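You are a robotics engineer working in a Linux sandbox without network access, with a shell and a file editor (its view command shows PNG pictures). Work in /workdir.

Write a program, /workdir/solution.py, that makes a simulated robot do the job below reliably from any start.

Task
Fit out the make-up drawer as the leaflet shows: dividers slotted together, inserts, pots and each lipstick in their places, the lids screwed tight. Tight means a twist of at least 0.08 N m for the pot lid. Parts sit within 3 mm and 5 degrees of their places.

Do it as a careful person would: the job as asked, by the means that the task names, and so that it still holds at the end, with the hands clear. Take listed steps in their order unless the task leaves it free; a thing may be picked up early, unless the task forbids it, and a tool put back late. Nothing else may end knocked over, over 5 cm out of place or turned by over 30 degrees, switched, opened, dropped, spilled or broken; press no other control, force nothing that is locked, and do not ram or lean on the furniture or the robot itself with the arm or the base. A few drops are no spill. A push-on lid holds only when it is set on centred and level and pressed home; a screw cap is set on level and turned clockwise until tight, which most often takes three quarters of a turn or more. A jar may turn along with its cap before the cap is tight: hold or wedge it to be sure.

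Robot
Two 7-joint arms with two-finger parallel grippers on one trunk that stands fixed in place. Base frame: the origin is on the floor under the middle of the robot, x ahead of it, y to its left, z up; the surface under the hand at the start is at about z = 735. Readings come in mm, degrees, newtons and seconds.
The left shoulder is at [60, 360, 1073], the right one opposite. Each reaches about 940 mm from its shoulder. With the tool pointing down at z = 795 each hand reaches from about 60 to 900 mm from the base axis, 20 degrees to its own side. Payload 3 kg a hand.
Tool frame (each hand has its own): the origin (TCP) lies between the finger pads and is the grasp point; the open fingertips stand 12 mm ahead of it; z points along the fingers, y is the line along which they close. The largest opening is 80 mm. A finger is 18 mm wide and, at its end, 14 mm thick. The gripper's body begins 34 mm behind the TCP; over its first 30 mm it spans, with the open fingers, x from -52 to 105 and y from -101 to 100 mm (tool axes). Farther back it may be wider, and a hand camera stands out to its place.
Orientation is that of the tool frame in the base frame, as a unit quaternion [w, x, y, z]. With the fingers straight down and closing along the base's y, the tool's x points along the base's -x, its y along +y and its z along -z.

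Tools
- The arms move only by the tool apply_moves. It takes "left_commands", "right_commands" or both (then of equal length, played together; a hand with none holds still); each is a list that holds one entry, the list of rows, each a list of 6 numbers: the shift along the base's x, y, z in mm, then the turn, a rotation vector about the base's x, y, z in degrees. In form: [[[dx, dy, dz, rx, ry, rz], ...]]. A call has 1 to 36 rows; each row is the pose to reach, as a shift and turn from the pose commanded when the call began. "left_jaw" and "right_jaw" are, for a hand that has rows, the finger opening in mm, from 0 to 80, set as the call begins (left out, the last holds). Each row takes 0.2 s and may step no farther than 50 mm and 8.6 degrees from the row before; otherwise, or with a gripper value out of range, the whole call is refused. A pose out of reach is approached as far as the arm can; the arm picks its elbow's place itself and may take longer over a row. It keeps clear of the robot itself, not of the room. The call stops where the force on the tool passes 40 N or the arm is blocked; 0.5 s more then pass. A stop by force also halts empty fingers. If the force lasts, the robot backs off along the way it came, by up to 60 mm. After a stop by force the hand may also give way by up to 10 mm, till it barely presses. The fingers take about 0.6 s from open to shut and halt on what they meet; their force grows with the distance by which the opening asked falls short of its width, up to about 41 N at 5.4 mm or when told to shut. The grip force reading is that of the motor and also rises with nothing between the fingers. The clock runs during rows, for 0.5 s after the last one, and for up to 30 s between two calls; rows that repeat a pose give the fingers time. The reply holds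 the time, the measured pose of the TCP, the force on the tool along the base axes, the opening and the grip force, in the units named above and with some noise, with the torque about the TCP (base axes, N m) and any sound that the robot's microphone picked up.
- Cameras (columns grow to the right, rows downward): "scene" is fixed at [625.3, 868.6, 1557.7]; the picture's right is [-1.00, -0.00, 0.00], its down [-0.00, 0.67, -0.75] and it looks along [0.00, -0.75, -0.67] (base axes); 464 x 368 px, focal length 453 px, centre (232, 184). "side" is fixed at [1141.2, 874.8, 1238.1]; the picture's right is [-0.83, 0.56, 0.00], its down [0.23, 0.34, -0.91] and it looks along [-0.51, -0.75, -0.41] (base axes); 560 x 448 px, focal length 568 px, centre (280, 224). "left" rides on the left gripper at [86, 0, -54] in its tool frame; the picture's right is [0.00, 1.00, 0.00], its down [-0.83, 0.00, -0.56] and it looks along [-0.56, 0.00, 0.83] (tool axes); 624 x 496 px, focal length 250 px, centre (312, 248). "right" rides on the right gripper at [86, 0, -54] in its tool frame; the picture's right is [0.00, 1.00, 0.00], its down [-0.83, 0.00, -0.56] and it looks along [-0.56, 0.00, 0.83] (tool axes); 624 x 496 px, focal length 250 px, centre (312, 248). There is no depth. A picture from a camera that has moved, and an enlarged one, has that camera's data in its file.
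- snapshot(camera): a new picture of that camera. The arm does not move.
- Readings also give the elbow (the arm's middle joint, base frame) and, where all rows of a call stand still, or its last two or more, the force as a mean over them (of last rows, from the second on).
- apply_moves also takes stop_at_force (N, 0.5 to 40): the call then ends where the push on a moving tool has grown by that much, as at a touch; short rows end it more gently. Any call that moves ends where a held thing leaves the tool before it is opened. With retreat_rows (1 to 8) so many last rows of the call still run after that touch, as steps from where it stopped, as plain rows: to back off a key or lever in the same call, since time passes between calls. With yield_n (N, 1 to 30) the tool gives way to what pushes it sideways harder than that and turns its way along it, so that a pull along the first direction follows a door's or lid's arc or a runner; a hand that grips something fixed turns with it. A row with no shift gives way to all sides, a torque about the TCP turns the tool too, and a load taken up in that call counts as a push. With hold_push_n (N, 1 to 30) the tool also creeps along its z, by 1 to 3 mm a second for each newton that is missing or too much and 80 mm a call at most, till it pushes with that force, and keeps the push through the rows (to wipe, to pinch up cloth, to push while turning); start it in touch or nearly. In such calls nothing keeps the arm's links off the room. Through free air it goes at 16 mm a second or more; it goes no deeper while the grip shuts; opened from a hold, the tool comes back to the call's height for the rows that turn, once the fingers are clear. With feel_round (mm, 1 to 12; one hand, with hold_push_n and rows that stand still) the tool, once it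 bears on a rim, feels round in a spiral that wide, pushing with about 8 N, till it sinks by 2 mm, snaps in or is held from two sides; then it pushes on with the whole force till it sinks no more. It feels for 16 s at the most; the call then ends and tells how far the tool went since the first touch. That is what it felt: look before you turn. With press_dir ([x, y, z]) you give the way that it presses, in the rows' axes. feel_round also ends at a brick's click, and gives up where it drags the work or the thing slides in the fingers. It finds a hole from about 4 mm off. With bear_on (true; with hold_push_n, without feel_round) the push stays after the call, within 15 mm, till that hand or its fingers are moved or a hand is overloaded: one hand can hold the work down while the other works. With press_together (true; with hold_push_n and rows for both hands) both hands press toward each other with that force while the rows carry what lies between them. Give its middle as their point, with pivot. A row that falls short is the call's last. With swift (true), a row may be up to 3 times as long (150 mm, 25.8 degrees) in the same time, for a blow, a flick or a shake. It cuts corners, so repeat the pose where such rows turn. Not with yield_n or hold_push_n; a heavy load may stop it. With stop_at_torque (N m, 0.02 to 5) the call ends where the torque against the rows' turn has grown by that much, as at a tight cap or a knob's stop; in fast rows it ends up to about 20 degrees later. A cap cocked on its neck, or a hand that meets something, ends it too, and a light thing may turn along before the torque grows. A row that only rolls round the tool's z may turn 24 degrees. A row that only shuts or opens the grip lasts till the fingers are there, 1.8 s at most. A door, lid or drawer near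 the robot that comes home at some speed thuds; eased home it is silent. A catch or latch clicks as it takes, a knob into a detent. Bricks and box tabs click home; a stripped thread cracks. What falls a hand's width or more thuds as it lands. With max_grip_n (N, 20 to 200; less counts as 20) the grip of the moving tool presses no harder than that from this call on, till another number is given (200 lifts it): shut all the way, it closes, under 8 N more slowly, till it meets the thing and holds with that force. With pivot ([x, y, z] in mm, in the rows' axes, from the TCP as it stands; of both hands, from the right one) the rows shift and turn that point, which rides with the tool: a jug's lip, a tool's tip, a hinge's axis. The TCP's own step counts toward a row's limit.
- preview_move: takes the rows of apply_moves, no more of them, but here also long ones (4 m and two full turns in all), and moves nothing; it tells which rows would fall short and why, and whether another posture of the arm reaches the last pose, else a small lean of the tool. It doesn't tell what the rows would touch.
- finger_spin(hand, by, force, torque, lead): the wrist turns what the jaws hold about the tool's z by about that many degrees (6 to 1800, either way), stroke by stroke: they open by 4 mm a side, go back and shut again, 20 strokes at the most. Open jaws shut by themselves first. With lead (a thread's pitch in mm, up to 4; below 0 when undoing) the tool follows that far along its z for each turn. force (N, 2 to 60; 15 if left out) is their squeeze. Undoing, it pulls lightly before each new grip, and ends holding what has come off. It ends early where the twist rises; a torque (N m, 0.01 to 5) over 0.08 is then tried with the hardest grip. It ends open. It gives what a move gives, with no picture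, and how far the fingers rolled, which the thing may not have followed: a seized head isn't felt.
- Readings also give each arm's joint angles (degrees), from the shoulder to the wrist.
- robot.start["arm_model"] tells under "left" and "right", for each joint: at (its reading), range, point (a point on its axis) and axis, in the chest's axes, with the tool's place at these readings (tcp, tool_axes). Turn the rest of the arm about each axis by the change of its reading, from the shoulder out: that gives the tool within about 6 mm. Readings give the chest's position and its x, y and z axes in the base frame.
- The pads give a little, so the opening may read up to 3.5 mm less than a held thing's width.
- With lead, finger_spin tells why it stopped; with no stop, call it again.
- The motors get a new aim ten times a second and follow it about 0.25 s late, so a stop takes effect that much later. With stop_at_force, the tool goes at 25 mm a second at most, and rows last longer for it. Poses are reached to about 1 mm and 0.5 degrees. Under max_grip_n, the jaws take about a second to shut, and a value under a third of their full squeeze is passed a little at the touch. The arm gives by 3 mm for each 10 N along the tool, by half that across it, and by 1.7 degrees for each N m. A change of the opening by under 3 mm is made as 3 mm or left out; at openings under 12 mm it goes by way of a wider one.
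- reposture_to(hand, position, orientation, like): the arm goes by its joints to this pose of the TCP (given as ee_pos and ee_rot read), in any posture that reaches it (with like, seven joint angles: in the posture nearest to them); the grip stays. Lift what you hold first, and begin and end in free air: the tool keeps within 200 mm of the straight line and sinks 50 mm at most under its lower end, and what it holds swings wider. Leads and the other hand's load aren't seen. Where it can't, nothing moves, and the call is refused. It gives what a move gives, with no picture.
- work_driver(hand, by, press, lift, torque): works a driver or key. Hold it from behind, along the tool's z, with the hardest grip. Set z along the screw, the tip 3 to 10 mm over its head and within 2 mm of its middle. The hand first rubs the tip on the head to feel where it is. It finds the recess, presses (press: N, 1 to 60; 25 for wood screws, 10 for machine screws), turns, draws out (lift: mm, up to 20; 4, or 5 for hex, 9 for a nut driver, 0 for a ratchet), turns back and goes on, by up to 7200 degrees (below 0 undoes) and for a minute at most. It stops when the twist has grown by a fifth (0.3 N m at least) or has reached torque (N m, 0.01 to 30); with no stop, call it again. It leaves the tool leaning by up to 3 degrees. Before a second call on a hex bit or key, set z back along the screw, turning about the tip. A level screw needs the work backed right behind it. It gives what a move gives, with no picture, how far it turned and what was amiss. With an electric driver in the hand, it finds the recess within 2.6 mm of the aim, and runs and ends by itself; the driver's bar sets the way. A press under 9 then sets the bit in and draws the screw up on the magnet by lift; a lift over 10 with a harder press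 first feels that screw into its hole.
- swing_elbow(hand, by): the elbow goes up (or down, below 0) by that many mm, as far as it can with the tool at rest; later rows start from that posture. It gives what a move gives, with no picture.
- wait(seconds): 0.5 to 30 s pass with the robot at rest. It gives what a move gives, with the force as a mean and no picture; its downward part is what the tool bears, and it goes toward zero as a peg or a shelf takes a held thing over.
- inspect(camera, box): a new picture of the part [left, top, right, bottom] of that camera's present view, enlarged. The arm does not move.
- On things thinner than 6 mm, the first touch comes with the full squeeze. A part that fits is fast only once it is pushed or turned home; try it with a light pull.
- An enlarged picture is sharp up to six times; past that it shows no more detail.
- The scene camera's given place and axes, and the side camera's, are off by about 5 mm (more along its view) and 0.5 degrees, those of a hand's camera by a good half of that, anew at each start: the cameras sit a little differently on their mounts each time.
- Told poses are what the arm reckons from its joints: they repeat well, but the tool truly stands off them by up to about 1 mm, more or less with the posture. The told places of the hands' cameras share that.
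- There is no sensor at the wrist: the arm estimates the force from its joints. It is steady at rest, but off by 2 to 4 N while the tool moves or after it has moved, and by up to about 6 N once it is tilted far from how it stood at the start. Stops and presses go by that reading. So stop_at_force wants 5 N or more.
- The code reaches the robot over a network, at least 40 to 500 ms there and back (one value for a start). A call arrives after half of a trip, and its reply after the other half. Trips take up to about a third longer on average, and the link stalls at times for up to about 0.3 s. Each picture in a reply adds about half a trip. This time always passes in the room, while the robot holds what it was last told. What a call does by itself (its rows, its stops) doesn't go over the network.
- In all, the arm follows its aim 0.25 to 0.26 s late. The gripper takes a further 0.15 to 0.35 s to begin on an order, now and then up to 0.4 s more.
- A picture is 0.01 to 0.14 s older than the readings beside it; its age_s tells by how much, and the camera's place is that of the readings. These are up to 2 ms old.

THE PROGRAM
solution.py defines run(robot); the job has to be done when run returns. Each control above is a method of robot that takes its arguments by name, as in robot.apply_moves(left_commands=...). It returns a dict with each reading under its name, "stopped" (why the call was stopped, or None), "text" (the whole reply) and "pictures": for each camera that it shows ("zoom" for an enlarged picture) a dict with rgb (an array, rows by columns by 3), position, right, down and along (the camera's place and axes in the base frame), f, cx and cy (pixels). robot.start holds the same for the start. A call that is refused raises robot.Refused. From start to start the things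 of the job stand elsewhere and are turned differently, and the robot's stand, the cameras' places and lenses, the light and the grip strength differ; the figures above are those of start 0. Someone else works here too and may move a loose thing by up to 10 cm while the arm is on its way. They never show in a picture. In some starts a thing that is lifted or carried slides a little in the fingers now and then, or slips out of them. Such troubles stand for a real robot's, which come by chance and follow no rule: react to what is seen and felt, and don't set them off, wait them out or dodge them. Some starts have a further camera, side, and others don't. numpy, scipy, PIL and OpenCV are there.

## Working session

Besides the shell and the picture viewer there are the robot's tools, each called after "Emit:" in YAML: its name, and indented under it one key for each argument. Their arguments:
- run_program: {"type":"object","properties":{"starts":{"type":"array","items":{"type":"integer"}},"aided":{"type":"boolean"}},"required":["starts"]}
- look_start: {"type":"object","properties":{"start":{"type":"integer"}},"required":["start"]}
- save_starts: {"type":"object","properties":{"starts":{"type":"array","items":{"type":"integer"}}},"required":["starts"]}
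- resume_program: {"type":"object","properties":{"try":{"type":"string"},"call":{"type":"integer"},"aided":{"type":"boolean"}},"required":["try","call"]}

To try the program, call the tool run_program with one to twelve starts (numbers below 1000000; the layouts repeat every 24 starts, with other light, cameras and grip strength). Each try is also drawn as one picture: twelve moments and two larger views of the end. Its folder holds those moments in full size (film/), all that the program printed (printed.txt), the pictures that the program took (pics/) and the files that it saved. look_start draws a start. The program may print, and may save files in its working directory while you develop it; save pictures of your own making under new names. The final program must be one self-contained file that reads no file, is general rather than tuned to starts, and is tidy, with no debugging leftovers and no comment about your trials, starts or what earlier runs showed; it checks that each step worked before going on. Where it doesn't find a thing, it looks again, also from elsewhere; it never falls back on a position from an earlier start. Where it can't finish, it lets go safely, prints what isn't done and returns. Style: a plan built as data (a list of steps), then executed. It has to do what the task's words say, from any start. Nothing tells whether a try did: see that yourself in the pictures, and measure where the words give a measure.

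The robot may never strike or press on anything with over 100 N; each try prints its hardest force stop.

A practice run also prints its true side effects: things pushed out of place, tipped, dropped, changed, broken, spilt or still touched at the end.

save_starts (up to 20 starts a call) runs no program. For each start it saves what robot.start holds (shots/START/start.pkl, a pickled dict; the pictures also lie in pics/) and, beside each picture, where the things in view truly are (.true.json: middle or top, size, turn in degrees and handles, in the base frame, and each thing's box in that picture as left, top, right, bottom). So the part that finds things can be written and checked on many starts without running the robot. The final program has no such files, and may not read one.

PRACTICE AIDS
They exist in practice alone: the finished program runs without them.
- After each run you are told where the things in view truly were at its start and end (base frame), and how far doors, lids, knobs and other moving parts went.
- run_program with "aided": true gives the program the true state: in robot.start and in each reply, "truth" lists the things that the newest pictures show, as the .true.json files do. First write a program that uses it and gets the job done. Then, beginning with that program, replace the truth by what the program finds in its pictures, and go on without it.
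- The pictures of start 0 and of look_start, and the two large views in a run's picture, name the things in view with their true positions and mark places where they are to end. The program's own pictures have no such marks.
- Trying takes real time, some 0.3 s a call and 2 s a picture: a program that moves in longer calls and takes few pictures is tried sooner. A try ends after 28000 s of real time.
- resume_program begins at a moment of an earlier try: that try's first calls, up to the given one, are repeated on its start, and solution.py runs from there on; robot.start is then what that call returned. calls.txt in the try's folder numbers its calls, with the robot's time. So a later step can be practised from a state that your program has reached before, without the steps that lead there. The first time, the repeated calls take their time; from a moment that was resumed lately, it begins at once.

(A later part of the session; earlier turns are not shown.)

```bash
cd /workdir && ls && cat src/0_head.py src/a_geom.py src/b_shapes.py src/c_vision.py
```

```text
dev.py
dims.py
exp.py
explib.py
fitlib.py
m1.py
m2.py
mk.py
mkres.py
mont.py
ortho.py
pics
runs
shots
show.py
solution.py
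src
start0
sub.py
t1.py
t10.py
t11.py
t12.py
t13.py
t14.py
t15.py
t2.py
t20.py
t21.py
t22.py
t3.py
t4.py
t5.py
t6.py
t7.py
t8.py
t9.py
tmp
truth.py
x_a.py
x_b.py
x_c.py
x_d.py
x_dev.py
x_e.py
x_f.py
x_g.py
x_h.py
x_i.py
x_run.py
x_survey.py
x_t.py
"""Fit out the make-up drawer: dividers, inserts, lipsticks, pots and lids, in the leaflet's order.

Lengths are in mm, angles in degrees, forces in newtons. Poses are 4 x 4 matrices in the base frame.
The drawer's frame lies under the middle of its floor, x to the right and y to the back as seen from the knob.
"""
import copy
import heapq
import itertools
from collections import namedtuple
from functools import cached_property, lru_cache

import cv2
import numpy as np
from numpy.linalg import inv, norm
from scipy import ndimage
from scipy.optimize import least_squares
from scipy.spatial.transform import Rotation

TABLE = 735.0
HIGH = TABLE + 315
FLOOR, RIM, PANEL = 6.0, 52.3, 68.5
DIVIDER_HEIGHT, POT_HEIGHT = 28.0, 36.0
GRID = FLOOR + DIVIDER_HEIGHT
LID_HEIGHT, LID_RESTING, LID_SEATED, THREAD = 15.0, 30.7, 26.1, 1.9
RACK_FLOOR, RACK_RIBS, RACK_SLOTS = 10.0, 18.5, (-70, -35, 0, 35, 70)
FINGERTIP = 12.3
MOUNT_SIGMA = np.array([3, 3, 6, 0.35, 0.35, 0.35])

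# Hue with its leeway, then the ranges of saturation and value, all after white balance.
COLOURS = {
    'pink': ((353, 24), (0.12, 0.6), (0.3, 2)), 'teal': ((183, 16), (0.25, 2), (0.05, 2)),
    'purple': ((305, 30), (0.22, 2), (0, 0.55)), 'pale': ((50, 90), (-1, 0.18), (0.68, 2)),
    'red': ((356, 10), (0.55, 2), (0.15, 2)), 'orange': ((20, 9), (0.55, 2), (0.3, 2)),
    'blue': ((223, 14), (0.45, 2), (0.1, 2)), 'black': ((0, 400), (-1, 0.55), (-1, 0.24)),
    'gold': ((45, 13), (0.33, 2), (0.2, 2)), 'wood': ((32, 14), (0.4, 2), (0.05, 2)),
}
# ---------------------------------------------------------------- geometry

def frame(x=0.0, y=0.0, z=0.0, yaw=0.0):
    """An upright pose as a 4 x 4 matrix."""
    c, s = np.cos(np.radians(yaw)), np.sin(np.radians(yaw))
    return np.array([[c, -s, 0, x], [s, c, 0, y], [0, 0, 1, z], [0, 0, 0, 1.0]])


def twist(v):
    """The pose for a shift v[:3] and a rotation vector v[3:]."""
    pose = np.eye(4)
    pose[:3, :3] = Rotation.from_rotvec(v[3:], degrees=True).as_matrix()
    pose[:3, 3] = v[:3]
    return pose


def untwist(pose):
    return np.r_[pose[:3, 3], Rotation.from_matrix(pose[:3, :3]).as_rotvec(degrees=True)]


def apply(pose, points):
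    return np.asarray(points, float) @ pose[:3, :3].T + pose[:3, 3]


def raised(pose, dz):
    return frame(z=dz) @ pose


def at_height(pose, z):
    return raised(pose, z - pose[2, 3])


def wrap(angle, period=360.0):
    return (angle + period / 2) % period - period / 2


def bearing(v):
    return np.degrees(np.arctan2(v[1], v[0]))


def yaw_of(pose):
    return bearing(pose[:, 0])


def tilt_of(pose):
    return np.degrees(np.arccos(np.clip(pose[2, 2], -1, 1)))


def levelled(pose, z):
    return frame(pose[0, 3], pose[1, 3], z, yaw_of(pose))


def apart(a, b):
    """Distance over the ground between two poses."""
    return norm(a[:2, 3] - b[:2, 3])


def nearest_twin(pose, like, period):
    """Of the turns of a pose that look alike, the one nearest to another pose."""
    turn = yaw_of(inv(pose) @ like)
    return pose @ frame(yaw=turn - wrap(turn, period) if period else turn)


def tool_pose(x, y, z, heading, pitch=0.0):
    """Fingers down, the camera looking along the heading; pitch swings the fingertips that way."""
    return frame(x, y, z, heading) @ twist([0, 0, 0, 0, 180 - pitch, 0])


def heading_of(tool):
    return bearing(tool[:, 1]) - 90


def pitch_of(tool):
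    return np.degrees(np.arctan2(-tool[2, 0], -tool[2, 2]))


def rectangle(x0, x1, y0, y1):
    return np.array([[x0, y0], [x1, y0], [x1, y1], [x0, y1]], float)


def square(half, x=0.0, y=0.0):
    return rectangle(x - half, x + half, y - half, y + half)


def disc(radius, sides=16):
    a = np.arange(sides) * 2 * np.pi / sides
    return radius * np.c_[np.cos(a), np.sin(a)]


def outline_normals(polygon):
    d = np.roll(polygon, -1, 0) - polygon
    return np.c_[d[:, 1], -d[:, 0]] / (norm(d, axis=1, keepdims=True) + 1e-9)


def gap(a, b):
    """Clearance between two convex polygons, below zero where they overlap."""
    axes = np.vstack([outline_normals(a), outline_normals(b)])
    pa, pb = a @ axes.T, b @ axes.T
    return np.maximum(pa.min(0) - pb.max(0), pb.min(0) - pa.max(0)).max()


def hull(points):
    return cv2.convexHull(np.asarray(points, np.float32)[:, :2].copy())[:, 0].astype(float)


class Solid:
    """A convex prism: a counter-clockwise outline between two heights."""

    def __init__(self, outline, z0, z1):
        n = outline_normals(outline)
        self.planes = np.vstack([np.c_[n, np.zeros(len(n)), (n * outline).sum(1)], [0, 0, 1, z1], [0, 0, -1, -z0]])
        self.corners = np.vstack([np.c_[outline, np.full(len(outline), z)] for z in (z0, z1)])

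    def moved(self, pose):
        other = copy.copy(self)
        normals = self.planes[:, :3] @ pose[:3, :3].T
        other.planes, other.corners = np.c_[normals, self.planes[:, 3] + normals @ pose[:3, 3]], apply(pose, self.corners)
        return other

    def depth(self, points):
        """How far inside each point lies, below zero outside."""
        return (self.planes[:, 3] - points @ self.planes[:, :3].T).min(-1)

    def hides(self, points, eye, grow):
        room = self.planes[:, 3] + grow - points @ self.planes[:, :3].T
        rate = (eye - points) @ self.planes[:, :3].T
        t = room / np.where(abs(rate) < 1e-9, 1e-9, rate)
        enter = np.where(rate <= -1e-9, t, 0).max(1)
        leave = np.where(rate > -1e-9, t, 1).min(1)
        return enter < leave


def ring(outline, z):
    corners = np.c_[outline, np.full(len(outline), z)]
    return list(zip(corners, np.roll(corners, -1, 0)))


def posts(outline, z0, z1):
    return [((x, y, z0), (x, y, z1)) for x, y in outline]


def rounded(outline, z0, z1, radius):
    """The solid and the edges of a prism whose edges are rounded off. Each edge comes with its bulge."""
    normals = np.c_[outline_normals(outline), np.zeros(len(outline))]
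    mitres = (normals + np.roll(normals, 1, 0)) / (1 + (normals * np.roll(normals, 1, 0)).sum(1, keepdims=True))
    core, edges = outline - radius * mitres[:, :2], []
    for z, up in ((z0 + radius, -1), (z1 - radius, 1)):
        for (a, b), bulge in zip(ring(core, z), (normals + [0, 0, up]) * radius * 0.707):
            edges.append((a + bulge, b + bulge, bulge))
    if len(outline) == 4:
        edges += [(a + bulge, b + bulge, bulge)
                  for (a, b), bulge in zip(posts(core, z0 + radius, z1 - radius), mitres * radius * 0.707)]
    return Solid(outline - 0.3 * radius * mitres[:, :2], z0, z1 - 0.3 * radius), edges


class Shape:
    """A body: its solids, and points along the edges that a camera can see on it."""

    def __init__(self, solids, edges=(), step=2.0):
        self.solids = solids
        self.corners = np.vstack([s.corners for s in solids])
        samples = []
        for edge in edges:
            a, b, bulge = np.array((*edge, (0, 0, 0))[:3], float)
            length = norm(b - a)
            count, trim = max(1, int(length / step)), min(1.0 / length, 0.2)
            shares = trim + (1 - 2 * trim) * (np.arange(count) + 0.5) / count
            samples += [(a + share * (b - a), (b - a) / length, bulge) for share in shares]
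        self.points, self.tangents, self.bulges = np.reshape(samples, (-1, 3, 3)).transpose(1, 0, 2)

    def plus(self, other, pose):
        """This shape with another one set into it."""
        both = Shape(self.solids + [s.moved(pose) for s in other.solids])
        both.points = np.vstack([self.points, apply(pose, other.points)])
        both.tangents = np.vstack([self.tangents, other.tangents @ pose[:3, :3].T])
        both.bulges = np.vstack([self.bulges, other.bulges @ pose[:3, :3].T])
        return both

    def seen_from(self, pose, eye):
        """Where the edge points appear: a rounded edge that forms the outline is seen where the view grazes it."""
        side = np.cross(self.tangents, self.points - apply(inv(pose), eye))
        side /= norm(side, axis=1, keepdims=True)
        lean, radius = (side * self.bulges).sum(1, keepdims=True), norm(self.bulges, axis=1, keepdims=True)
        return apply(pose, self.points + (abs(lean) > 0.707 * radius) * (np.sign(lean) * radius * side - self.bulges))

    def hides(self, pose, points, eye, grow):
        back = inv(pose)
        points, eye = apply(back, points), apply(back, eye)
        return np.any([s.hides(points, eye, grow) for s in self.solids], axis=0)

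    def depth(self, pose, points):
        points = apply(inv(pose), points)
        return np.max([s.depth(points) for s in self.solids], axis=0)

    def footprint(self, pose):
        return hull(apply(pose, self.corners))


# ---------------------------------------------------------------- the things (origins under their middles)

def drawer_shape():
    inner, outer, panel = rectangle(-126, 126, -94, 94), rectangle(-138, 138, -106, 106), rectangle(-148, 148, -120, -106)
    edges = ring(inner, FLOOR) + ring(inner, RIM) + ring(outer, RIM)[1:] + ring(panel, PANEL)
    grooves = [frame(x, 94 * s, 0, 90 * s) for x in (-64, 0, 64) for s in (-1, 1)]
    grooves += [frame(126 * s, y, 0, 90 - 90 * s) for y in (-32, 32) for s in (-1, 1)]
    for groove in grooves:
        sides = posts([(0, -2.35), (0, 2.35)], FLOOR, RIM) + ring(rectangle(0, 4.2, -2.35, 2.35), RIM)[:3]
        edges += [apply(groove, side) for side in sides]
    walls = [rectangle(-138, -126, -106, 106), rectangle(126, 138, -106, 106),
             rectangle(-126, 126, 94, 106), rectangle(-126, 126, -106, -94)]
    solids = [Solid(w, 0, RIM - 0.01) for w in walls] + [Solid(panel, 0, PANEL), Solid(inner, 0, FLOOR),
                                                         Solid(rectangle(-12, 12, -148, -120), 22, 46)]
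    return Shape(solids, edges, 4.0)


def divider_shape(half, notches, pose):
    """A plate with notches half way down from its upper edge, turned to a pose."""
    ends = [-half] + [x + s * 2.25 for x in notches for s in (-1, 1)] + [half]
    lines = [((1.2 - half, 0), (half - 1.2, 0))] + [((x, 1.2), (x, 14)) for x in (-half, half)]
    lines += [((x - 2.25, 13.5), (x + 2.25, 13.5)) for x in notches]
    corners, solids = [(-half, 1.2), (half, 1.2)], [Solid(rectangle(-half, half, -2, 2), 0, 13.5)]
    for x0, x1 in zip(ends[::2], ends[1::2]):
        lines += [((x0 + 1.2, 28), (x1 - 1.2, 28)), ((x0, 14), (x0, 26)), ((x1, 14), (x1, 26))]
        corners += [(x0 + 1.2, 28), (x1 - 1.2, 28), (x0, 26.6), (x1, 26.6)]
        solids.append(Solid(rectangle(x0, x1, -2, 2), 13, DIVIDER_HEIGHT))
    edges = [((x0, y, z0), (x1, y, z1)) for (x0, z0), (x1, z1) in lines for y in (-2, 2)]
    edges += [((x, y, z), (x, y + 0.3, z)) for x, z in corners for y in np.arange(-1.2, 1.1, 0.3)]
    return Shape([s.moved(pose) for s in solids], [apply(pose, edge) for edge in edges], 4.0)


def rack_shape():
    base = rectangle(-65, 65, -84.5, 84.5)
    ribs = [rectangle(-65, 65, y - 8.4, y + 8.4) for y in RACK_SLOTS]
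    edges = ring(base, 0) + ring(base, RACK_FLOOR) + [e for rib in ribs for e in ring(rib, RACK_RIBS)]
    return Shape([Solid(base, 0, RACK_FLOOR)] + [Solid(rib, 0, RACK_RIBS) for rib in ribs], edges, 4.0)


def stand_shape():
    low, high = rectangle(-28.3, 28.3, -28.3, 0), rectangle(-28.3, 28.3, 0, 28.3)
    edges = ring(square(28.3), 0.3) + ring(high, 39.7) + [e for k, e in enumerate(ring(low, 32.8)) if k != 2]
    edges += posts(low[:2], 0, 33) + posts(high[2:], 0, 40)
    for x, y in itertools.product((-13.5, 13.5), repeat=2):
        edges += ring(square(9.15, x, y), 40 if y > 0 else 33)
    return Shape([Solid(low, 0, 32.8), Solid(high, 0, 39.7)], edges)


def caddy_shape():
    edges = ring(square(28.3), 0.3) + ring(square(28.3), 37.4) + ring(square(25.5), 37.4) + posts(square(27.8), 0, 38)
    return Shape([Solid(square(27.8), 0, 37.4)], edges)


def pad_shape():
    edges = ring(square(28.2), 0.3) + ring(square(28.2), 30) + posts(square(28.1), 0, 30)
    solids = [Solid(square(28.1), 0, 30)]
    for y in (-18.5, 0, 18.5):
        arc = [(y + 8 * np.cos(a), 31 + 8 * np.sin(a)) for a in np.linspace(0.2, np.pi - 0.2, 7)]
        edges += [((x, *a), (x, *b)) for x in (-27.5, 27.5) for a, b in zip(arc, arc[1:])]
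        solids += [Solid(rectangle(-27.4, 27.4, y - 5.5, y + 5.5), 0, 37.5)]
    return Shape(solids, edges)


def pot_shape():
    edges = ring(square(27.1), 0.3) + ring(square(26.9), 25.3) + posts(square(26.9), 0, 25)
    edges += ring(disc(13.4, 36), POT_HEIGHT) + ring(disc(16.1, 36), 26)
    return Shape([Solid(square(26.9), 0, 25.3), Solid(disc(16), 0, POT_HEIGHT)], edges)


def lipstick_shape():
    (base, base_edges), (cap, cap_edges) = rounded(square(8.5), 0, 18, 1.3), rounded(square(8.45), 18, 50, 1.3)
    return Shape([base, cap], base_edges[:4] + base_edges[8:] + cap_edges, 1.5)


def lid_shape():
    edges = ring(disc(19.85, 48), 0.2) + ring(disc(19.1, 48), 14.6)
    return Shape([Solid(disc(19.8), 0, 13.6), Solid(disc(19), 0, 14.6)], edges)


def leaflet_shape():
    """A board that leans back by 30 degrees, its origin under the middle of its lower edge."""
    face = np.array([(-211, 0, 2), (211, 0, 2), (211, 152, 265), (-211, 152, 265)], float)
    board = Solid(rectangle(-211, 211, 0, 155), 0, 265)
    board.planes = np.vstack([board.planes, [0, -0.866, 0.5, 1]])
    return Shape([board], list(zip(face, np.roll(face, -1, 0))), 8.0)


def hand_shape(opening):
    """The gripper in its tool frame, as it blocks the view."""
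    solids = [Solid(rectangle(-22, 22, -101, 101), -110, -34)]
    for s in (-1, 1):
        for y0, y1, z0, z1 in ((0, 14.5, -10, 12), (5, 21, -20, -10), (11, 27, -34, -20)):
            solids.append(Solid(rectangle(-10, 10, *sorted((s * (opening / 2 + y0), s * (opening / 2 + y1)))), z0, z1))
    return Shape(solids)


@lru_cache
def hand_points(opening):
    """Points on the skin of the gripper, its camera and the wrist, in the tool frame."""
    half = opening / 2
    finger = [(x, s * (half + y), z) for s in (-1, 1) for x in (-9, -3, 3, 9)
              for y, z in ((0, 12), (7, 12), (14, 12), (14.5, 4), (14.5, -8), (21, -18), (27, -26))]
    body = itertools.product((-19, -6, 6, 19), np.linspace(-101, 101, 21), (-34, -100))
    profile = ((94, -48), (76, -59), (106, -64), (-28, -44.5), (-40, -44.5), (-52, -44.5))
    camera = [(x, y, z) for y in (-22, -11, 0, 11, 22) for x, z in profile]
    wrist = [(x, y, z) for x, y in disc(85, 12) for z in (-130, -200)]
    return np.array(finger + list(body) + camera + wrist, float)


def lattice(x, y):
    return np.array(list(itertools.product(x, y)), float)


def blob(colour, inside, outside, heights):
    """Marks of a body that has one colour within a radius and not beyond another."""
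    core = np.vstack([disc(inside * k / 3, 4 * k) for k in (1, 2, 3)])
    return [(colour, z, core, 1 / len(heights)) for z in heights] + [(colour, heights[0], disc(outside), -1)]


def leaflet_marks():
    """Pale paper around three rows of three drawings."""
    marks = [('pale', z, lattice(range(-195, 200, 15), [0.577 * z]), 0.25) for z in (12, 86)]
    for z in (47, 123, 199):
        paper, drawings = lattice((-200, -190, -76, -60, 60, 76, 190, 200), [0.577 * z]), lattice((-136, 0, 136), (-8, 8))
        marks += [('pale', z, paper, 0.2), ('pale', z, drawings + [0, 0.577 * z], -0.36)]
    return marks


def rack_marks():
    comb = [(x, y) for y in RACK_SLOTS for x in range(-120, 121, 12) if abs(x) < 90 or y > 0]
    around = [(x, y) for x in (-112, 112) for y in RACK_SLOTS[:3]] + list(lattice(range(-60, 61, 30), (-105, 105)))
    return [('wood', z, np.array(comb, float), 1 / 2) for z in (34, 22)] + [('wood', 34, np.array(around, float), -0.7)]


def stand_marks():
    bars = [(a, b) for a in (-25.5, 0, 25.5) for b in range(-24, 25, 6)]
    return [('pale', 36, np.array(bars + [(b, a) for a, b in bars]), 1.3), ('pale', 36, square(13.5), -0.4),
            ('pale', 36, disc(46), -1)]


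def lipstick_marks(colour):
    return blob(colour, 5, 16, (46, 35, 24)) + [('gold', 6, disc(7, 8), 0.4)]


# period: the turn after which a thing looks the same, 0 if it is round.
# marks: (colour, height, points, weight) that tell it from its surroundings.
# hold: the width and height of the part to grip, how deep to grip it, at which headings, how far off its middle.
Kind = namedtuple('Kind', 'name shape period marks hold', defaults=(None, None))
Hold = namedtuple('Hold', 'width top depths headings offsets', defaults=((0,),))
SQUARE, DIAGONAL, ANY = range(0, 360, 90), range(45, 360, 90), range(0, 360, 45)
DRAWER = Kind('drawer', drawer_shape(), 360)
LEAFLET = Kind('leaflet', leaflet_shape(), 360, leaflet_marks())
RACK = Kind('rack', rack_shape(), 360, rack_marks())
LONG = Kind('long divider', divider_shape(129.5, (-64, 0, 64), np.eye(4)), 180, None, Hold(4, 28, (17, 10), (0, 180), (0, 32, 96)))
SHORT = Kind('short divider', divider_shape(97.5, (-32, 32), twist([0, 0, DIVIDER_HEIGHT, 180, 0, 0])), 180, None, Hold(4, 28, (17, 10), (0, 180), (10, 58)))
CADDY = Kind('pin caddy', caddy_shape(), 90, blob('teal', 26, 44, (36, 22)), Hold(57, 38, (18,), SQUARE))
PAD = Kind('ring pad', pad_shape(), 180, blob('purple', 25, 44, (32, 20)), Hold(57, 36, (20,), SQUARE))
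STAND = Kind('lipstick stand', stand_shape(), 360, stand_marks(), Hold(57, 36, (18,), SQUARE))
POT = Kind('pot', pot_shape(), 90, blob('pink', 24, 43, (25, 14)), Hold(33, 36, (8.5,), DIAGONAL))
LID = Kind('lid', lid_shape(), 0, blob('gold', 17, 27, (14,)), Hold(40, 15, (12.5, 9), ANY, (5, -5)))
RED, ORANGE, BLACK, BLUE = (Kind(f'{colour} lipstick', lipstick_shape(), 90, lipstick_marks(colour), Hold(16, 50, (19, 13), SQUARE))
                            for colour in ('red', 'orange', 'black', 'blue'))
STOCK = ((POT, 4), (CADDY, 1), (PAD, 1), (STAND, 1), (RED, 1), (ORANGE, 1), (BLUE, 1), (BLACK, 1), (LID, 4))
# ---------------------------------------------------------------- pictures and edge fitting

class View:
    """A picture with its camera. blockers: (shape, pose) pairs that stood in the way when it was taken."""

    def __init__(self, picture, mount=None, white=255.0):
        self.rgb, self.white = picture['rgb'], white
        u, _, vt = np.linalg.svd(np.array([picture['right'], picture['down'], picture['along']], float).T)
        self.told = np.eye(4)
        self.told[:3, :3], self.told[:3, 3] = u @ vt, picture['position']
        self.pose = self.told if mount is None else self.told @ mount
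        self.focal = picture['f']
        self.centre = np.array([picture['cx'], picture['cy']]) - 0.5
        self.blockers, self.likenesses = [], {}

    @cached_property
    def tone(self):
        """The picture with its dark parts lifted, so that edges in shade count too."""
        return 16 * np.sqrt(self.rgb.astype(np.float32) + 8)

    @cached_property
    def grain(self):
        """The edge strength that noise alone gives."""
        smooth = self.tone[:-8:2] + self.tone[1:-7:2] + self.tone[3:-5:2] + self.tone[5:-3:2] + self.tone[6:-2:2]
        return np.median(norm(smooth[::4, 2:] - smooth[::4, :-2], axis=2)) / 10

    @cached_property
    def hsv(self):
        return cv2.split(cv2.cvtColor((self.rgb / self.white).astype(np.float32), cv2.COLOR_RGB2HSV))

    def likeness(self, colour):
        """How much each pixel looks like a colour, from 0 to 1."""
        if colour not in self.likenesses:
            (hue, width), saturations, values = COLOURS[colour]
            h, s, v = self.hsv
            like = np.maximum(np.clip(2.5 - 2 * abs(wrap(h - hue)) / width, 0, 1), np.clip(2 - s / 0.035, 0, 1))
            for channel, (low, high) in ((s, saturations), (v, values)):
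                like *= np.clip(np.minimum(channel - low, high - channel) / 0.1 + 0.5, 0, 1)
            self.likenesses[colour] = like
        return self.likenesses[colour]

    @property
    def eye(self):
        return self.pose[:3, 3]

    def local(self, points):
        return (points - self.eye) @ self.pose[:3, :3]

    def project(self, points, nearest=1e-3):
        q = self.local(points)
        return self.centre + self.focal * q[..., :2] / np.maximum(q[..., 2:], nearest)

    def meets(self, uv, z):
        """Where the rays through some pixels meet a level plane."""
        rays = np.c_[(uv - self.centre) / self.focal, np.ones(len(uv))] @ self.pose[:3, :3].T
        return self.eye + rays * (z - self.eye[2]) / np.minimum(rays[:, 2:], -1e-3)

    def shows(self, points, others=(), border=4):
        """Which points lie in the picture with nothing known in front of them."""
        uv = self.project(points)
        seen = ((uv > border) & (uv < np.array(self.rgb.shape[1::-1]) - 1 - border)).all(-1)
        for shape, pose in self.blockers + list(others):
            box = self.project(apply(pose, shape.corners))
            near = seen & ((uv > box.min(0) - 8) & (uv < box.max(0) + 8)).all(-1)
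            if near.any():
                seen[near] = ~shape.hides(pose, points[near], self.eye, 0.8)
        return seen


def pixels(image, uv):
    uv = uv.astype(np.float32)
    return cv2.remap(image, uv[..., 0], uv[..., 1], cv2.INTER_LINEAR, borderMode=cv2.BORDER_REPLICATE)


class Probe:
    """The edge strength of one view along lines that cross a shape's visible edges."""

    def __init__(self, view, shape, pose, reach, others):
        points, tangents = apply(pose, shape.points), shape.tangents @ pose[:3, :3].T
        self.view = view
        self.used = view.shows(points, others) & ~shape.hides(pose, points, view.eye, -0.3)
        points, tangents = shape.seen_from(pose, view.eye)[self.used], tangents[self.used]
        self.count = len(points)
        if not self.count:
            return
        self.uv = view.project(points)
        along = view.project(points + 0.2 * tangents) - self.uv
        along /= norm(along, axis=1, keepdims=True) + 1e-9
        self.normal = along[:, ::-1] * [-1, 1]
        self.scale = view.focal / view.local(points)[:, 2]
        self.step = np.maximum(1.0, self.scale * reach / 40)
        self.half = int(np.ceil(max(2, (reach * self.scale / self.step).max())))
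        across = np.arange(-self.half - 2, self.half + 3)[None, :, None] * (self.normal * self.step[:, None])[:, None]
        line = np.mean([pixels(view.tone, (self.uv + k * along)[:, None] + across) for k in (-3, -1.5, 0, 1.5, 3)], 0)
        self.strength = norm(line[:, 2:] - line[:, :-2], axis=2) / 2

    def slopes(self, points, pivot):
        """Pixels across each edge per mm and degree that the body moves in the pivot frame."""
        q = self.view.local(points)
        pull = np.c_[self.normal, -(self.normal * q[:, :2]).sum(1) / q[:, 2]] * (self.view.focal / q[:, 2:])
        pull = pull @ self.view.pose[:3, :3].T @ pivot[:3, :3]
        return np.c_[pull, np.radians(np.cross(apply(inv(pivot), points), pull))]

    def peaks(self, reach):
        """The best edge on each line: its offset in pixels and whether it stands out."""
        g = self.strength
        offsets = np.arange(-self.half, self.half + 1) * self.step[:, None]
        limit = np.maximum(reach * self.scale, 2)[:, None]
        merit = g[:, 1:-1] * (g[:, 1:-1] >= g[:, 2:]) * (g[:, 1:-1] > g[:, :-2])
        merit = merit * np.exp(-(offsets / limit) ** 2) * (abs(offsets) <= limit)
        rows, k = np.arange(len(g)), merit.argmax(1)
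        a, b, c = g[rows, k], g[rows, k + 1], g[rows, k + 2]
        shift = np.clip(0.5 * (a - c) / np.minimum(a - 2 * b + c, -1e-6), -1, 1)
        return offsets[rows, k] + shift * self.step, (merit[rows, k] > 0) & (b > max(1.5, 2.4 * self.view.grain))


Fit = namedtuple('Fit', 'pose score count')


def vote(shape, pose, views, spans, pivot, others):
    """The pose within the spans, six half-ranges in the pivot frame, whose edges gather most contrast."""
    radius = norm(apply(inv(pivot) @ pose, shape.points), axis=1).mean()
    travel = np.asarray(spans, float) * np.r_[1, 1, 1, [np.radians(radius)] * 3]
    grain = max(0.5, travel.max() / 10)
    axes = [np.linspace(-s, s, 2 * int(np.ceil(t / grain)) + 1) for s, t in zip(spans, travel)]
    moves = np.stack(np.meshgrid(*axes, indexing='ij'), -1).reshape(-1, 6).astype(np.float32)
    total = np.zeros(len(moves))
    for view in views:
        probe = Probe(view, shape, pose, norm(travel) + 1, others)
        if probe.count:
            keep = np.arange(0, probe.count, probe.count // 400 + 1)
            slopes = (probe.slopes(apply(pose, shape.points[probe.used]), pivot) / probe.step[:, None])[keep]
            g = probe.strength[keep]
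            g = ndimage.gaussian_filter1d(g / (g + 8), 0.4 * grain * np.median(probe.scale / probe.step), axis=1)
            index = np.clip(np.rint(moves @ slopes.T.astype(np.float32)).astype(np.int32) + probe.half + 1, 0, g.shape[1] - 1)
            total += g[np.arange(len(keep)), index].sum(1) * probe.count / len(keep)
    total *= 1 - 0.004 * ((moves / np.maximum(spans, 1e-6)) ** 2).sum(1)
    return pivot @ twist(moves[total.argmax()]) @ inv(pivot) @ pose if total.any() else pose


def fit(shape, pose, views, sigma, spans=None, pivot=None, others=(), mount_sigma=None, reaches=(2.0, 1.2, 0.8, 0.8)):
    """Fit a shape's edges to pictures.

    sigma tells how free the pose is along and about the axes of the pivot frame (the pose itself unless given).
    With mount_sigma the views' common camera mount is fitted too. The score is the share of visible edge points
    that have an edge under them."""
    offset = np.eye(4) if pivot is None else inv(pose) @ pivot
    if spans is not None:
        pose = vote(shape, pose, views, spans, pose @ offset, others)
    prior = 1 / np.maximum(np.r_[sigma, np.zeros(6) if mount_sigma is None else mount_sigma], 1e-4) ** 2
    moved, score, count = np.zeros(12), 0.0, 0
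    for reach in reaches:
        slopes, misses, floors, count = [], [], [], 0
        for view in views:
            probe = Probe(view, shape, pose, reach, others)
            if probe.count:
                points = apply(pose, shape.points[probe.used])
                miss, found = probe.peaks(reach)
                both = np.c_[probe.slopes(points, pose @ offset), -probe.slopes(points, view.pose)]
                slopes.append((both / probe.scale[:, None])[found])
                misses.append((miss / probe.scale)[found])
                floors.append(0.5 / probe.scale[found])
                count += probe.count
        if sum(map(len, misses)) < 8:
            return Fit(pose, 0.0, count)
        slopes, misses, floors = np.vstack(slopes), np.concatenate(misses), np.concatenate(floors)
        step = np.zeros(12)
        for _ in range(5):
            noise = np.hypot(0.25, floors)
            weight = 1 / (1 + ((misses - slopes @ step) / np.hypot(0.25 * reach, floors)) ** 2) / noise ** 2 / 4
            step = np.linalg.solve((slopes.T * weight) @ slopes + np.diag(prior), slopes.T @ (weight * misses) - prior * moved)
        moved += step
        pose = pose @ offset @ twist(step[:6]) @ inv(offset)
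        if mount_sigma is not None:
            for view in views:
                view.pose = view.pose @ twist(step[6:])
        score = (abs(misses - slopes @ step) < np.hypot(0.45, floors)).sum() / count
    return Fit(pose, score, count)




def calibrate(views, drawer):
    """Fit the drawer together with the mount of the camera that took the views. Gives the fit and the mount."""
    singles = [(v, fit(DRAWER.shape, drawer, [v], [5, 5, 5, 0, 0, 1], [20, 20, 0, 0, 0, 2], reaches=(4, 3, 2)))
               for v in views]
    points = DRAWER.shape.points[::40]
    sightings = [(v, v.local(apply(f.pose, points))) for v, f in singles if f.score > 0.5 and f.count > 200]

    def misses(p):
        errors = [p[:6] / MOUNT_SIGMA / 3, p[6:] / 100]
        for view, seen in sightings:
            q = apply(inv(view.told @ twist(p[:6])) @ drawer @ frame(p[6], p[7], 0, p[8]), points)
            errors.append(np.cross(q, seen / norm(seen, axis=1, keepdims=True)).ravel() / len(points) ** 0.5)
        return np.concatenate(errors)

    p = least_squares(misses, np.zeros(9), loss='soft_l1', f_scale=0.3).x
    for view in views:
        view.pose = view.told @ twist(p[:6])
    found = fit(DRAWER.shape, drawer @ frame(p[6], p[7], 0, p[8]), views, [3, 3, 0, 0, 0, 1],
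                mount_sigma=MOUNT_SIGMA / 2, reaches=(2.5, 1.5, 1.0, 0.8, 0.8))
    return found, inv(views[0].told) @ views[0].pose
```

```bash
cd /workdir && cat src/d_detect.py src/e_arm.py
```

```text
# ---------------------------------------------------------------- finding things

def ground(centre, half, step, z):
    """A level square grid of points around a centre."""
    ticks = np.arange(-int(half / step), int(half / step) + 1) * step
    x, y = np.meshgrid(centre[0] + ticks, centre[1] + ticks)
    return np.dstack([x, y, np.full(x.shape, z)])


def summits(score, count, spacing):
    """Indices of the highest peaks of a map that lie at least so many cells apart."""
    score, found = score.copy(), []
    rows, columns = np.indices(score.shape)
    for _ in range(count):
        i = np.unravel_index(score.argmax(), score.shape)
        found.append(i)
        score[np.hypot(rows - i[0], columns - i[1]) < spacing] = -np.inf
    return found


def spot_drawer(view):
    """The best fit of the drawer in one picture, tried wherever a pale rim encloses a dark patch of the right size."""
    pale = cv2.morphologyEx(cv2.GaussianBlur(view.rgb.min(2), (0, 0), 0.7), cv2.MORPH_CLOSE, np.ones((3, 3)))
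    guesses = []
    for level in range(40, 220, 12):
        dark = cv2.morphologyEx((pale < level).astype(np.uint8), cv2.MORPH_OPEN, np.ones((5, 5)))
        for contour in cv2.findContours(dark, cv2.RETR_LIST, cv2.CHAIN_APPROX_NONE)[0]:
            if len(contour) > 80:
                patch = view.meets(contour[:, 0], TABLE + RIM)[:, :2].astype(np.float32)
                (x, y), (a, b), angle = cv2.minAreaRect(patch)
                guess = frame(x, y, TABLE, angle + 90 * (b > a))
                if 170 < max(a, b) < 280 and 110 < min(a, b) < 215 and cv2.contourArea(patch) > 0.75 * a * b:
                    guesses.append((a * b, guess))
    fits, tried = [Fit(np.eye(4), 0.0, 0)], []
    for _, guess in sorted(guesses, key=lambda g: -g[0]):
        if all(apart(guess, other) > 15 for other in tried):
            tried.append(guess)
            fits += [fit(DRAWER.shape, guess @ frame(yaw=turn), [view], [10, 10, 5, 0, 0, 5], spans=[36, 36, 0, 0, 0, 6],
                         reaches=(5, 3, 2, 2)) for turn in (0, 180)]
    return max(fits, key=lambda f: f.score * (f.count > 300))


def white_of(views, drawer):
    """The colour that the drawer's white rim has in a camera's pictures."""
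    rim = apply(drawer, [(x, y, RIM) for x in (-132, 132) for y in range(-90, 91, 10)])
    samples = [pixels(v.rgb, v.project(rim)[None])[0][v.shows(rim)] for v in views]
    return np.median(np.vstack(samples + [[210, 210, 210]]), 0)


def colour_map(views, colour, grid, others):
    """How much each point of a level grid has a colour, as a mean over the views that show it."""
    total, weights, coarse = 0, 0.2, grid[2::5, 2::5]
    corners = np.array([(0, 0), (-1, 0), (-1, -1), (0, -1)]) % len(grid)
    for view in views:
        seen = view.shows(coarse.reshape(-1, 3), others).reshape(coarse.shape[:2])
        if seen.any():
            weight = seen * np.minimum(1, 400 / norm(coarse - view.eye, axis=2)) ** 2
            weight = cv2.resize(weight.astype(np.float32), grid.shape[:2])
            warp = cv2.getPerspectiveTransform(view.project(grid[tuple(corners.T)], -np.inf).astype(np.float32),
                                               corners[:, ::-1].astype(np.float32))
            total += weight * cv2.warpPerspective(view.likeness(colour), warp, grid.shape[:2])
            weights += weight
    return total / weights + np.zeros(grid.shape[:2], np.float32)


def scan(kind, views, centre, half, step, yaws, count, taken, others):
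    """The poses around a centre where a kind's marks match best, with their scores, keeping off the taken outlines."""
    margin = step * int(max(abs(m[2]).max() for m in kind.marks) * 1.42 / step + 1)
    grid = ground(centre, half + margin, step, TABLE)
    layers = {(colour, z): colour_map(views, colour, grid + [0, 0, z], others) for colour, z in {m[:2] for m in kind.marks}}
    scores, pad = np.zeros((len(yaws), len(grid), len(grid)), np.float32), int(margin / step)
    for score, yaw in zip(scores, yaws):
        for colour, z, points, weight in kind.marks:
            kernel = np.zeros((2 * pad + 1, 2 * pad + 1), np.float32)
            columns, rows = np.rint(points @ frame(yaw=yaw)[:2, :2].T / step).astype(int).T + pad
            np.add.at(kernel, (rows, columns), weight / len(points))
            score += cv2.filter2D(layers[colour, z], -1, kernel)
    best = scores.max(0)
    for outline in taken:
        cv2.fillConvexPoly(best, np.rint((outline - grid[0, 0, :2]) / step).astype(np.int32), -1)
    best[norm(grid[..., :2] - centre[:2], axis=2) > half] = -1
    return [(frame(*grid[i][:2], TABLE, yaws[scores[:, i[0], i[1]].argmax()]), best[i])
            for i in summits(best, count, 0.7 * margin / step)]


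def runs_crosswise(pose, views):
    """Whether the rolls on top of the pad run along the y of this pose."""
    top = apply(pose, ground((0, 0), 20, 2.0, 35))
    patches = [pixels(view.tone, view.project(top)).mean(2) for view in views]
    return sum(p.mean(0).std() - p.mean(1).std() for p in patches) > 0


def settle(kind, pose, views, others=()):
    """The best edge fit of an upright thing whose place is roughly known and whose turn is not."""
    middle = apply(pose, kind.shape.corners.mean(0))[None]
    views = sorted((v for v in views if v.shows(middle, others)[0]), key=lambda v: norm(v.eye - middle))[:5]
    fits = [fit(kind.shape, pose @ frame(yaw=yaw), views, [3, 3, 0, 0, 0, 5], [6, 6, 0, 0, 0, 10], others=others)
            for yaw in range(0, kind.period or 1, 18)]
    found = max(fits, key=lambda f: f.score)
    if kind is PAD and runs_crosswise(found.pose, views):
        return fit(kind.shape, found.pose @ frame(yaw=90), views, [3, 3, 0, 0, 0, 5], others=others)
    return found


# ---------------------------------------------------------------- one arm

class Trouble(Exception):
    """Something went wrong that a fresh attempt may mend."""


class Arm:
    """An arm with its gripper and camera. pose, width and force are its newest readings."""

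    def __init__(self, robot, side):
        self.robot, self.side = robot, side
        self.sign = 1 if side == 'left' else -1
        model = robot.start['arm_model'][side]
        self.shoulder = np.add(robot.start['chest position'], model['point'][1])
        self.roll_range = model['range'][6]
        self.note(robot.start)
        self.lens = View(robot.snapshot(camera=side)['pictures'][side])
        self.camera = inv(self.pose) @ self.lens.told
        self.mount, self.white = np.eye(4), 210.0

    def note(self, reply):
        w, x, y, z = reply[self.side + '_ee_rot']
        self.pose = np.eye(4)
        self.pose[:3, :3], self.pose[:3, 3] = Rotation.from_quat([x, y, z, w]).as_matrix(), reply[self.side + '_ee_pos']
        self.width = reply[self.side + '_gripper_width']
        self.force = np.array(reply[self.side + '_wrist_force'])
        self.moment = np.array(reply[self.side + '_moment'])
        return reply['stopped']

    def posture(self, tool):
        """The wrist's distance from the shoulder, the arm's azimuth and the last joint's angle for a tool pose."""
        axis = tool[:3, 2]
        flange = tool[:3, 3] - 207 * axis - self.shoulder
        outward = flange - (flange @ axis) * axis
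        middle = np.mean(self.roll_range)
        roll = middle + wrap(self.sign * (heading_of(tool) - bearing(flange)) - middle)
        return norm(flange - 88 * outward / norm(outward)), bearing(flange), roll

    def strain(self, tool):
        """Zero for an easy pose, rising toward the arm's limits, infinite beyond them."""
        stretch, _, roll = self.posture(tool)
        spare = min(roll - self.roll_range[0], self.roll_range[1] - roll)
        if not 188 < stretch < 708 or spare < 12 or norm(tool[:2, 3]) < 230:
            return np.inf
        return max(0, stretch - 660) / 20 + max(0, 290 - stretch) / 20 + max(0, 45 - spare) / 10

    def strain_below(self, tool):
        """The worst strain on the way down to a pose."""
        return max(self.strain(tool), self.strain(at_height(tool, TABLE + 150)))

    def line(self, a, b, step=45.0, turn=8.0):
        """Poses from a straight to b, eased at both ends, turning the way that the last joint can."""
        (_, azimuth_a, roll_a), (_, azimuth_b, roll_b) = self.posture(a), self.posture(b)
        swing = azimuth_b - azimuth_a + self.sign * (roll_b - roll_a)
        rest = untwist(inv(frame(yaw=swing) @ a) @ b) * [0, 0, 0, 1, 1, 1]
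        shift = b[:3, 3] - a[:3, 3]
        count = int(max(norm(shift) / step, (abs(swing) + norm(rest)) / turn) + 0.5) + 1
        poses = []
        for t in np.r_[(np.arange(count) + 0.5) / count, 1]:
            poses.append(frame(yaw=t * swing) @ a @ twist(t * rest))
            poses[-1][:3, 3] = a[:3, 3] + t * shift
        return poses

    def commands(self, poses):
        rows, last = [], np.zeros(3)
        for pose in poses:
            turn = untwist(pose @ inv(self.pose))[3:]
            last = min(turn, turn * (1 - 360 / max(norm(turn), 1e-6)), key=lambda t: norm(t - last))
            rows.append(np.r_[pose[:3, 3] - self.pose[:3, 3], last].round(3).tolist())
        return {self.side + '_commands': [rows]}

    def reaches(self, waypoints):
        poses = [p for a, b in zip([self.pose] + waypoints, waypoints) for p in self.line(a, b, 2000, 120)]
        return 'every row is in reach' in self.robot.preview_move(**self.commands(poses[:36]))['text']

    def play(self, poses, jaw=None, **options):
        """Run through the poses, a row each. Tells why it was stopped, if it was."""
        if jaw is not None:
            options[self.side + '_jaw'] = float(jaw)
        stopped = self.note(self.robot.apply_moves(**self.commands(poses), **options))
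        if stopped and 'left the tool' in stopped:
            raise Trouble(f'something slipped out of the {self.side} hand')
        return stopped

    def go(self, target, step=45.0, jaw=None):
        """Move through free air."""
        for _ in range(2):
            poses = self.line(self.pose, target, step) + [target]
            for part in np.array_split(poses, len(poses) // 21 + 1):
                if self.play(part, jaw):
                    raise Trouble(f'the {self.side} arm was stopped on its way')
            if norm(self.pose[:3, 3] - target[:3, 3]) < 3 and norm(untwist(self.pose @ inv(target))[3:]) < 2:
                return
        raise Trouble(f'the {self.side} arm fell short')

    def feel(self, target, force=7.0, step=4.0):
        """Move slowly until something is touched. Tells whether it was."""
        poses = self.line(self.pose, target, max(step, norm(target[:3, 3] - self.pose[:3, 3]) / 30), 2.0)
        return bool(self.play(poses, stop_at_force=force))

    def jaws(self, opening):
        self.play([self.pose] * 5, opening)
        return self.width

    def look(self, points=None):
        """A picture from the hand, enlarged on the points if there are any."""
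        size = np.array(self.lens.rgb.shape[1::-1])
        low, high = np.zeros(2), size
        if points is not None:
            uv = self.lens.project(apply(self.lens.told @ inv(self.pose @ self.camera @ self.mount), points))
            low, high = np.clip([uv.min(0), uv.max(0)], 0, size)
            half = size * np.clip(((high - low + 12) / size).max(), 1 / 6, 1) / 2
            middle = np.clip((low + high) / 2, half, size - half)
            low, high = middle - half, middle + half
        if (high - low)[0] < 0.9 * size[0]:
            box = np.rint(np.r_[low, high]).astype(int).tolist()
            picture = self.robot.inspect(camera=self.side, box=box)['pictures']['zoom']
        else:
            picture = self.robot.snapshot(camera=self.side)['pictures'][self.side]
        view = View(picture, self.mount, self.white)
        self.pose = view.told @ inv(self.camera)
        view.blockers.append((hand_shape(self.width), self.pose))
        return view

    def aimed(self, target, height, heading, pitch):
        """The tool pose at a height from which the camera looks at a point."""
        tool = tool_pose(0, 0, height, heading, pitch)
        camera = tool @ self.camera
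        hit = camera[:3, 3] + camera[:3, 2] * (target[2] - camera[2, 3]) / camera[2, 2]
        return frame(*(target[:2] - hit[:2])) @ tool
```

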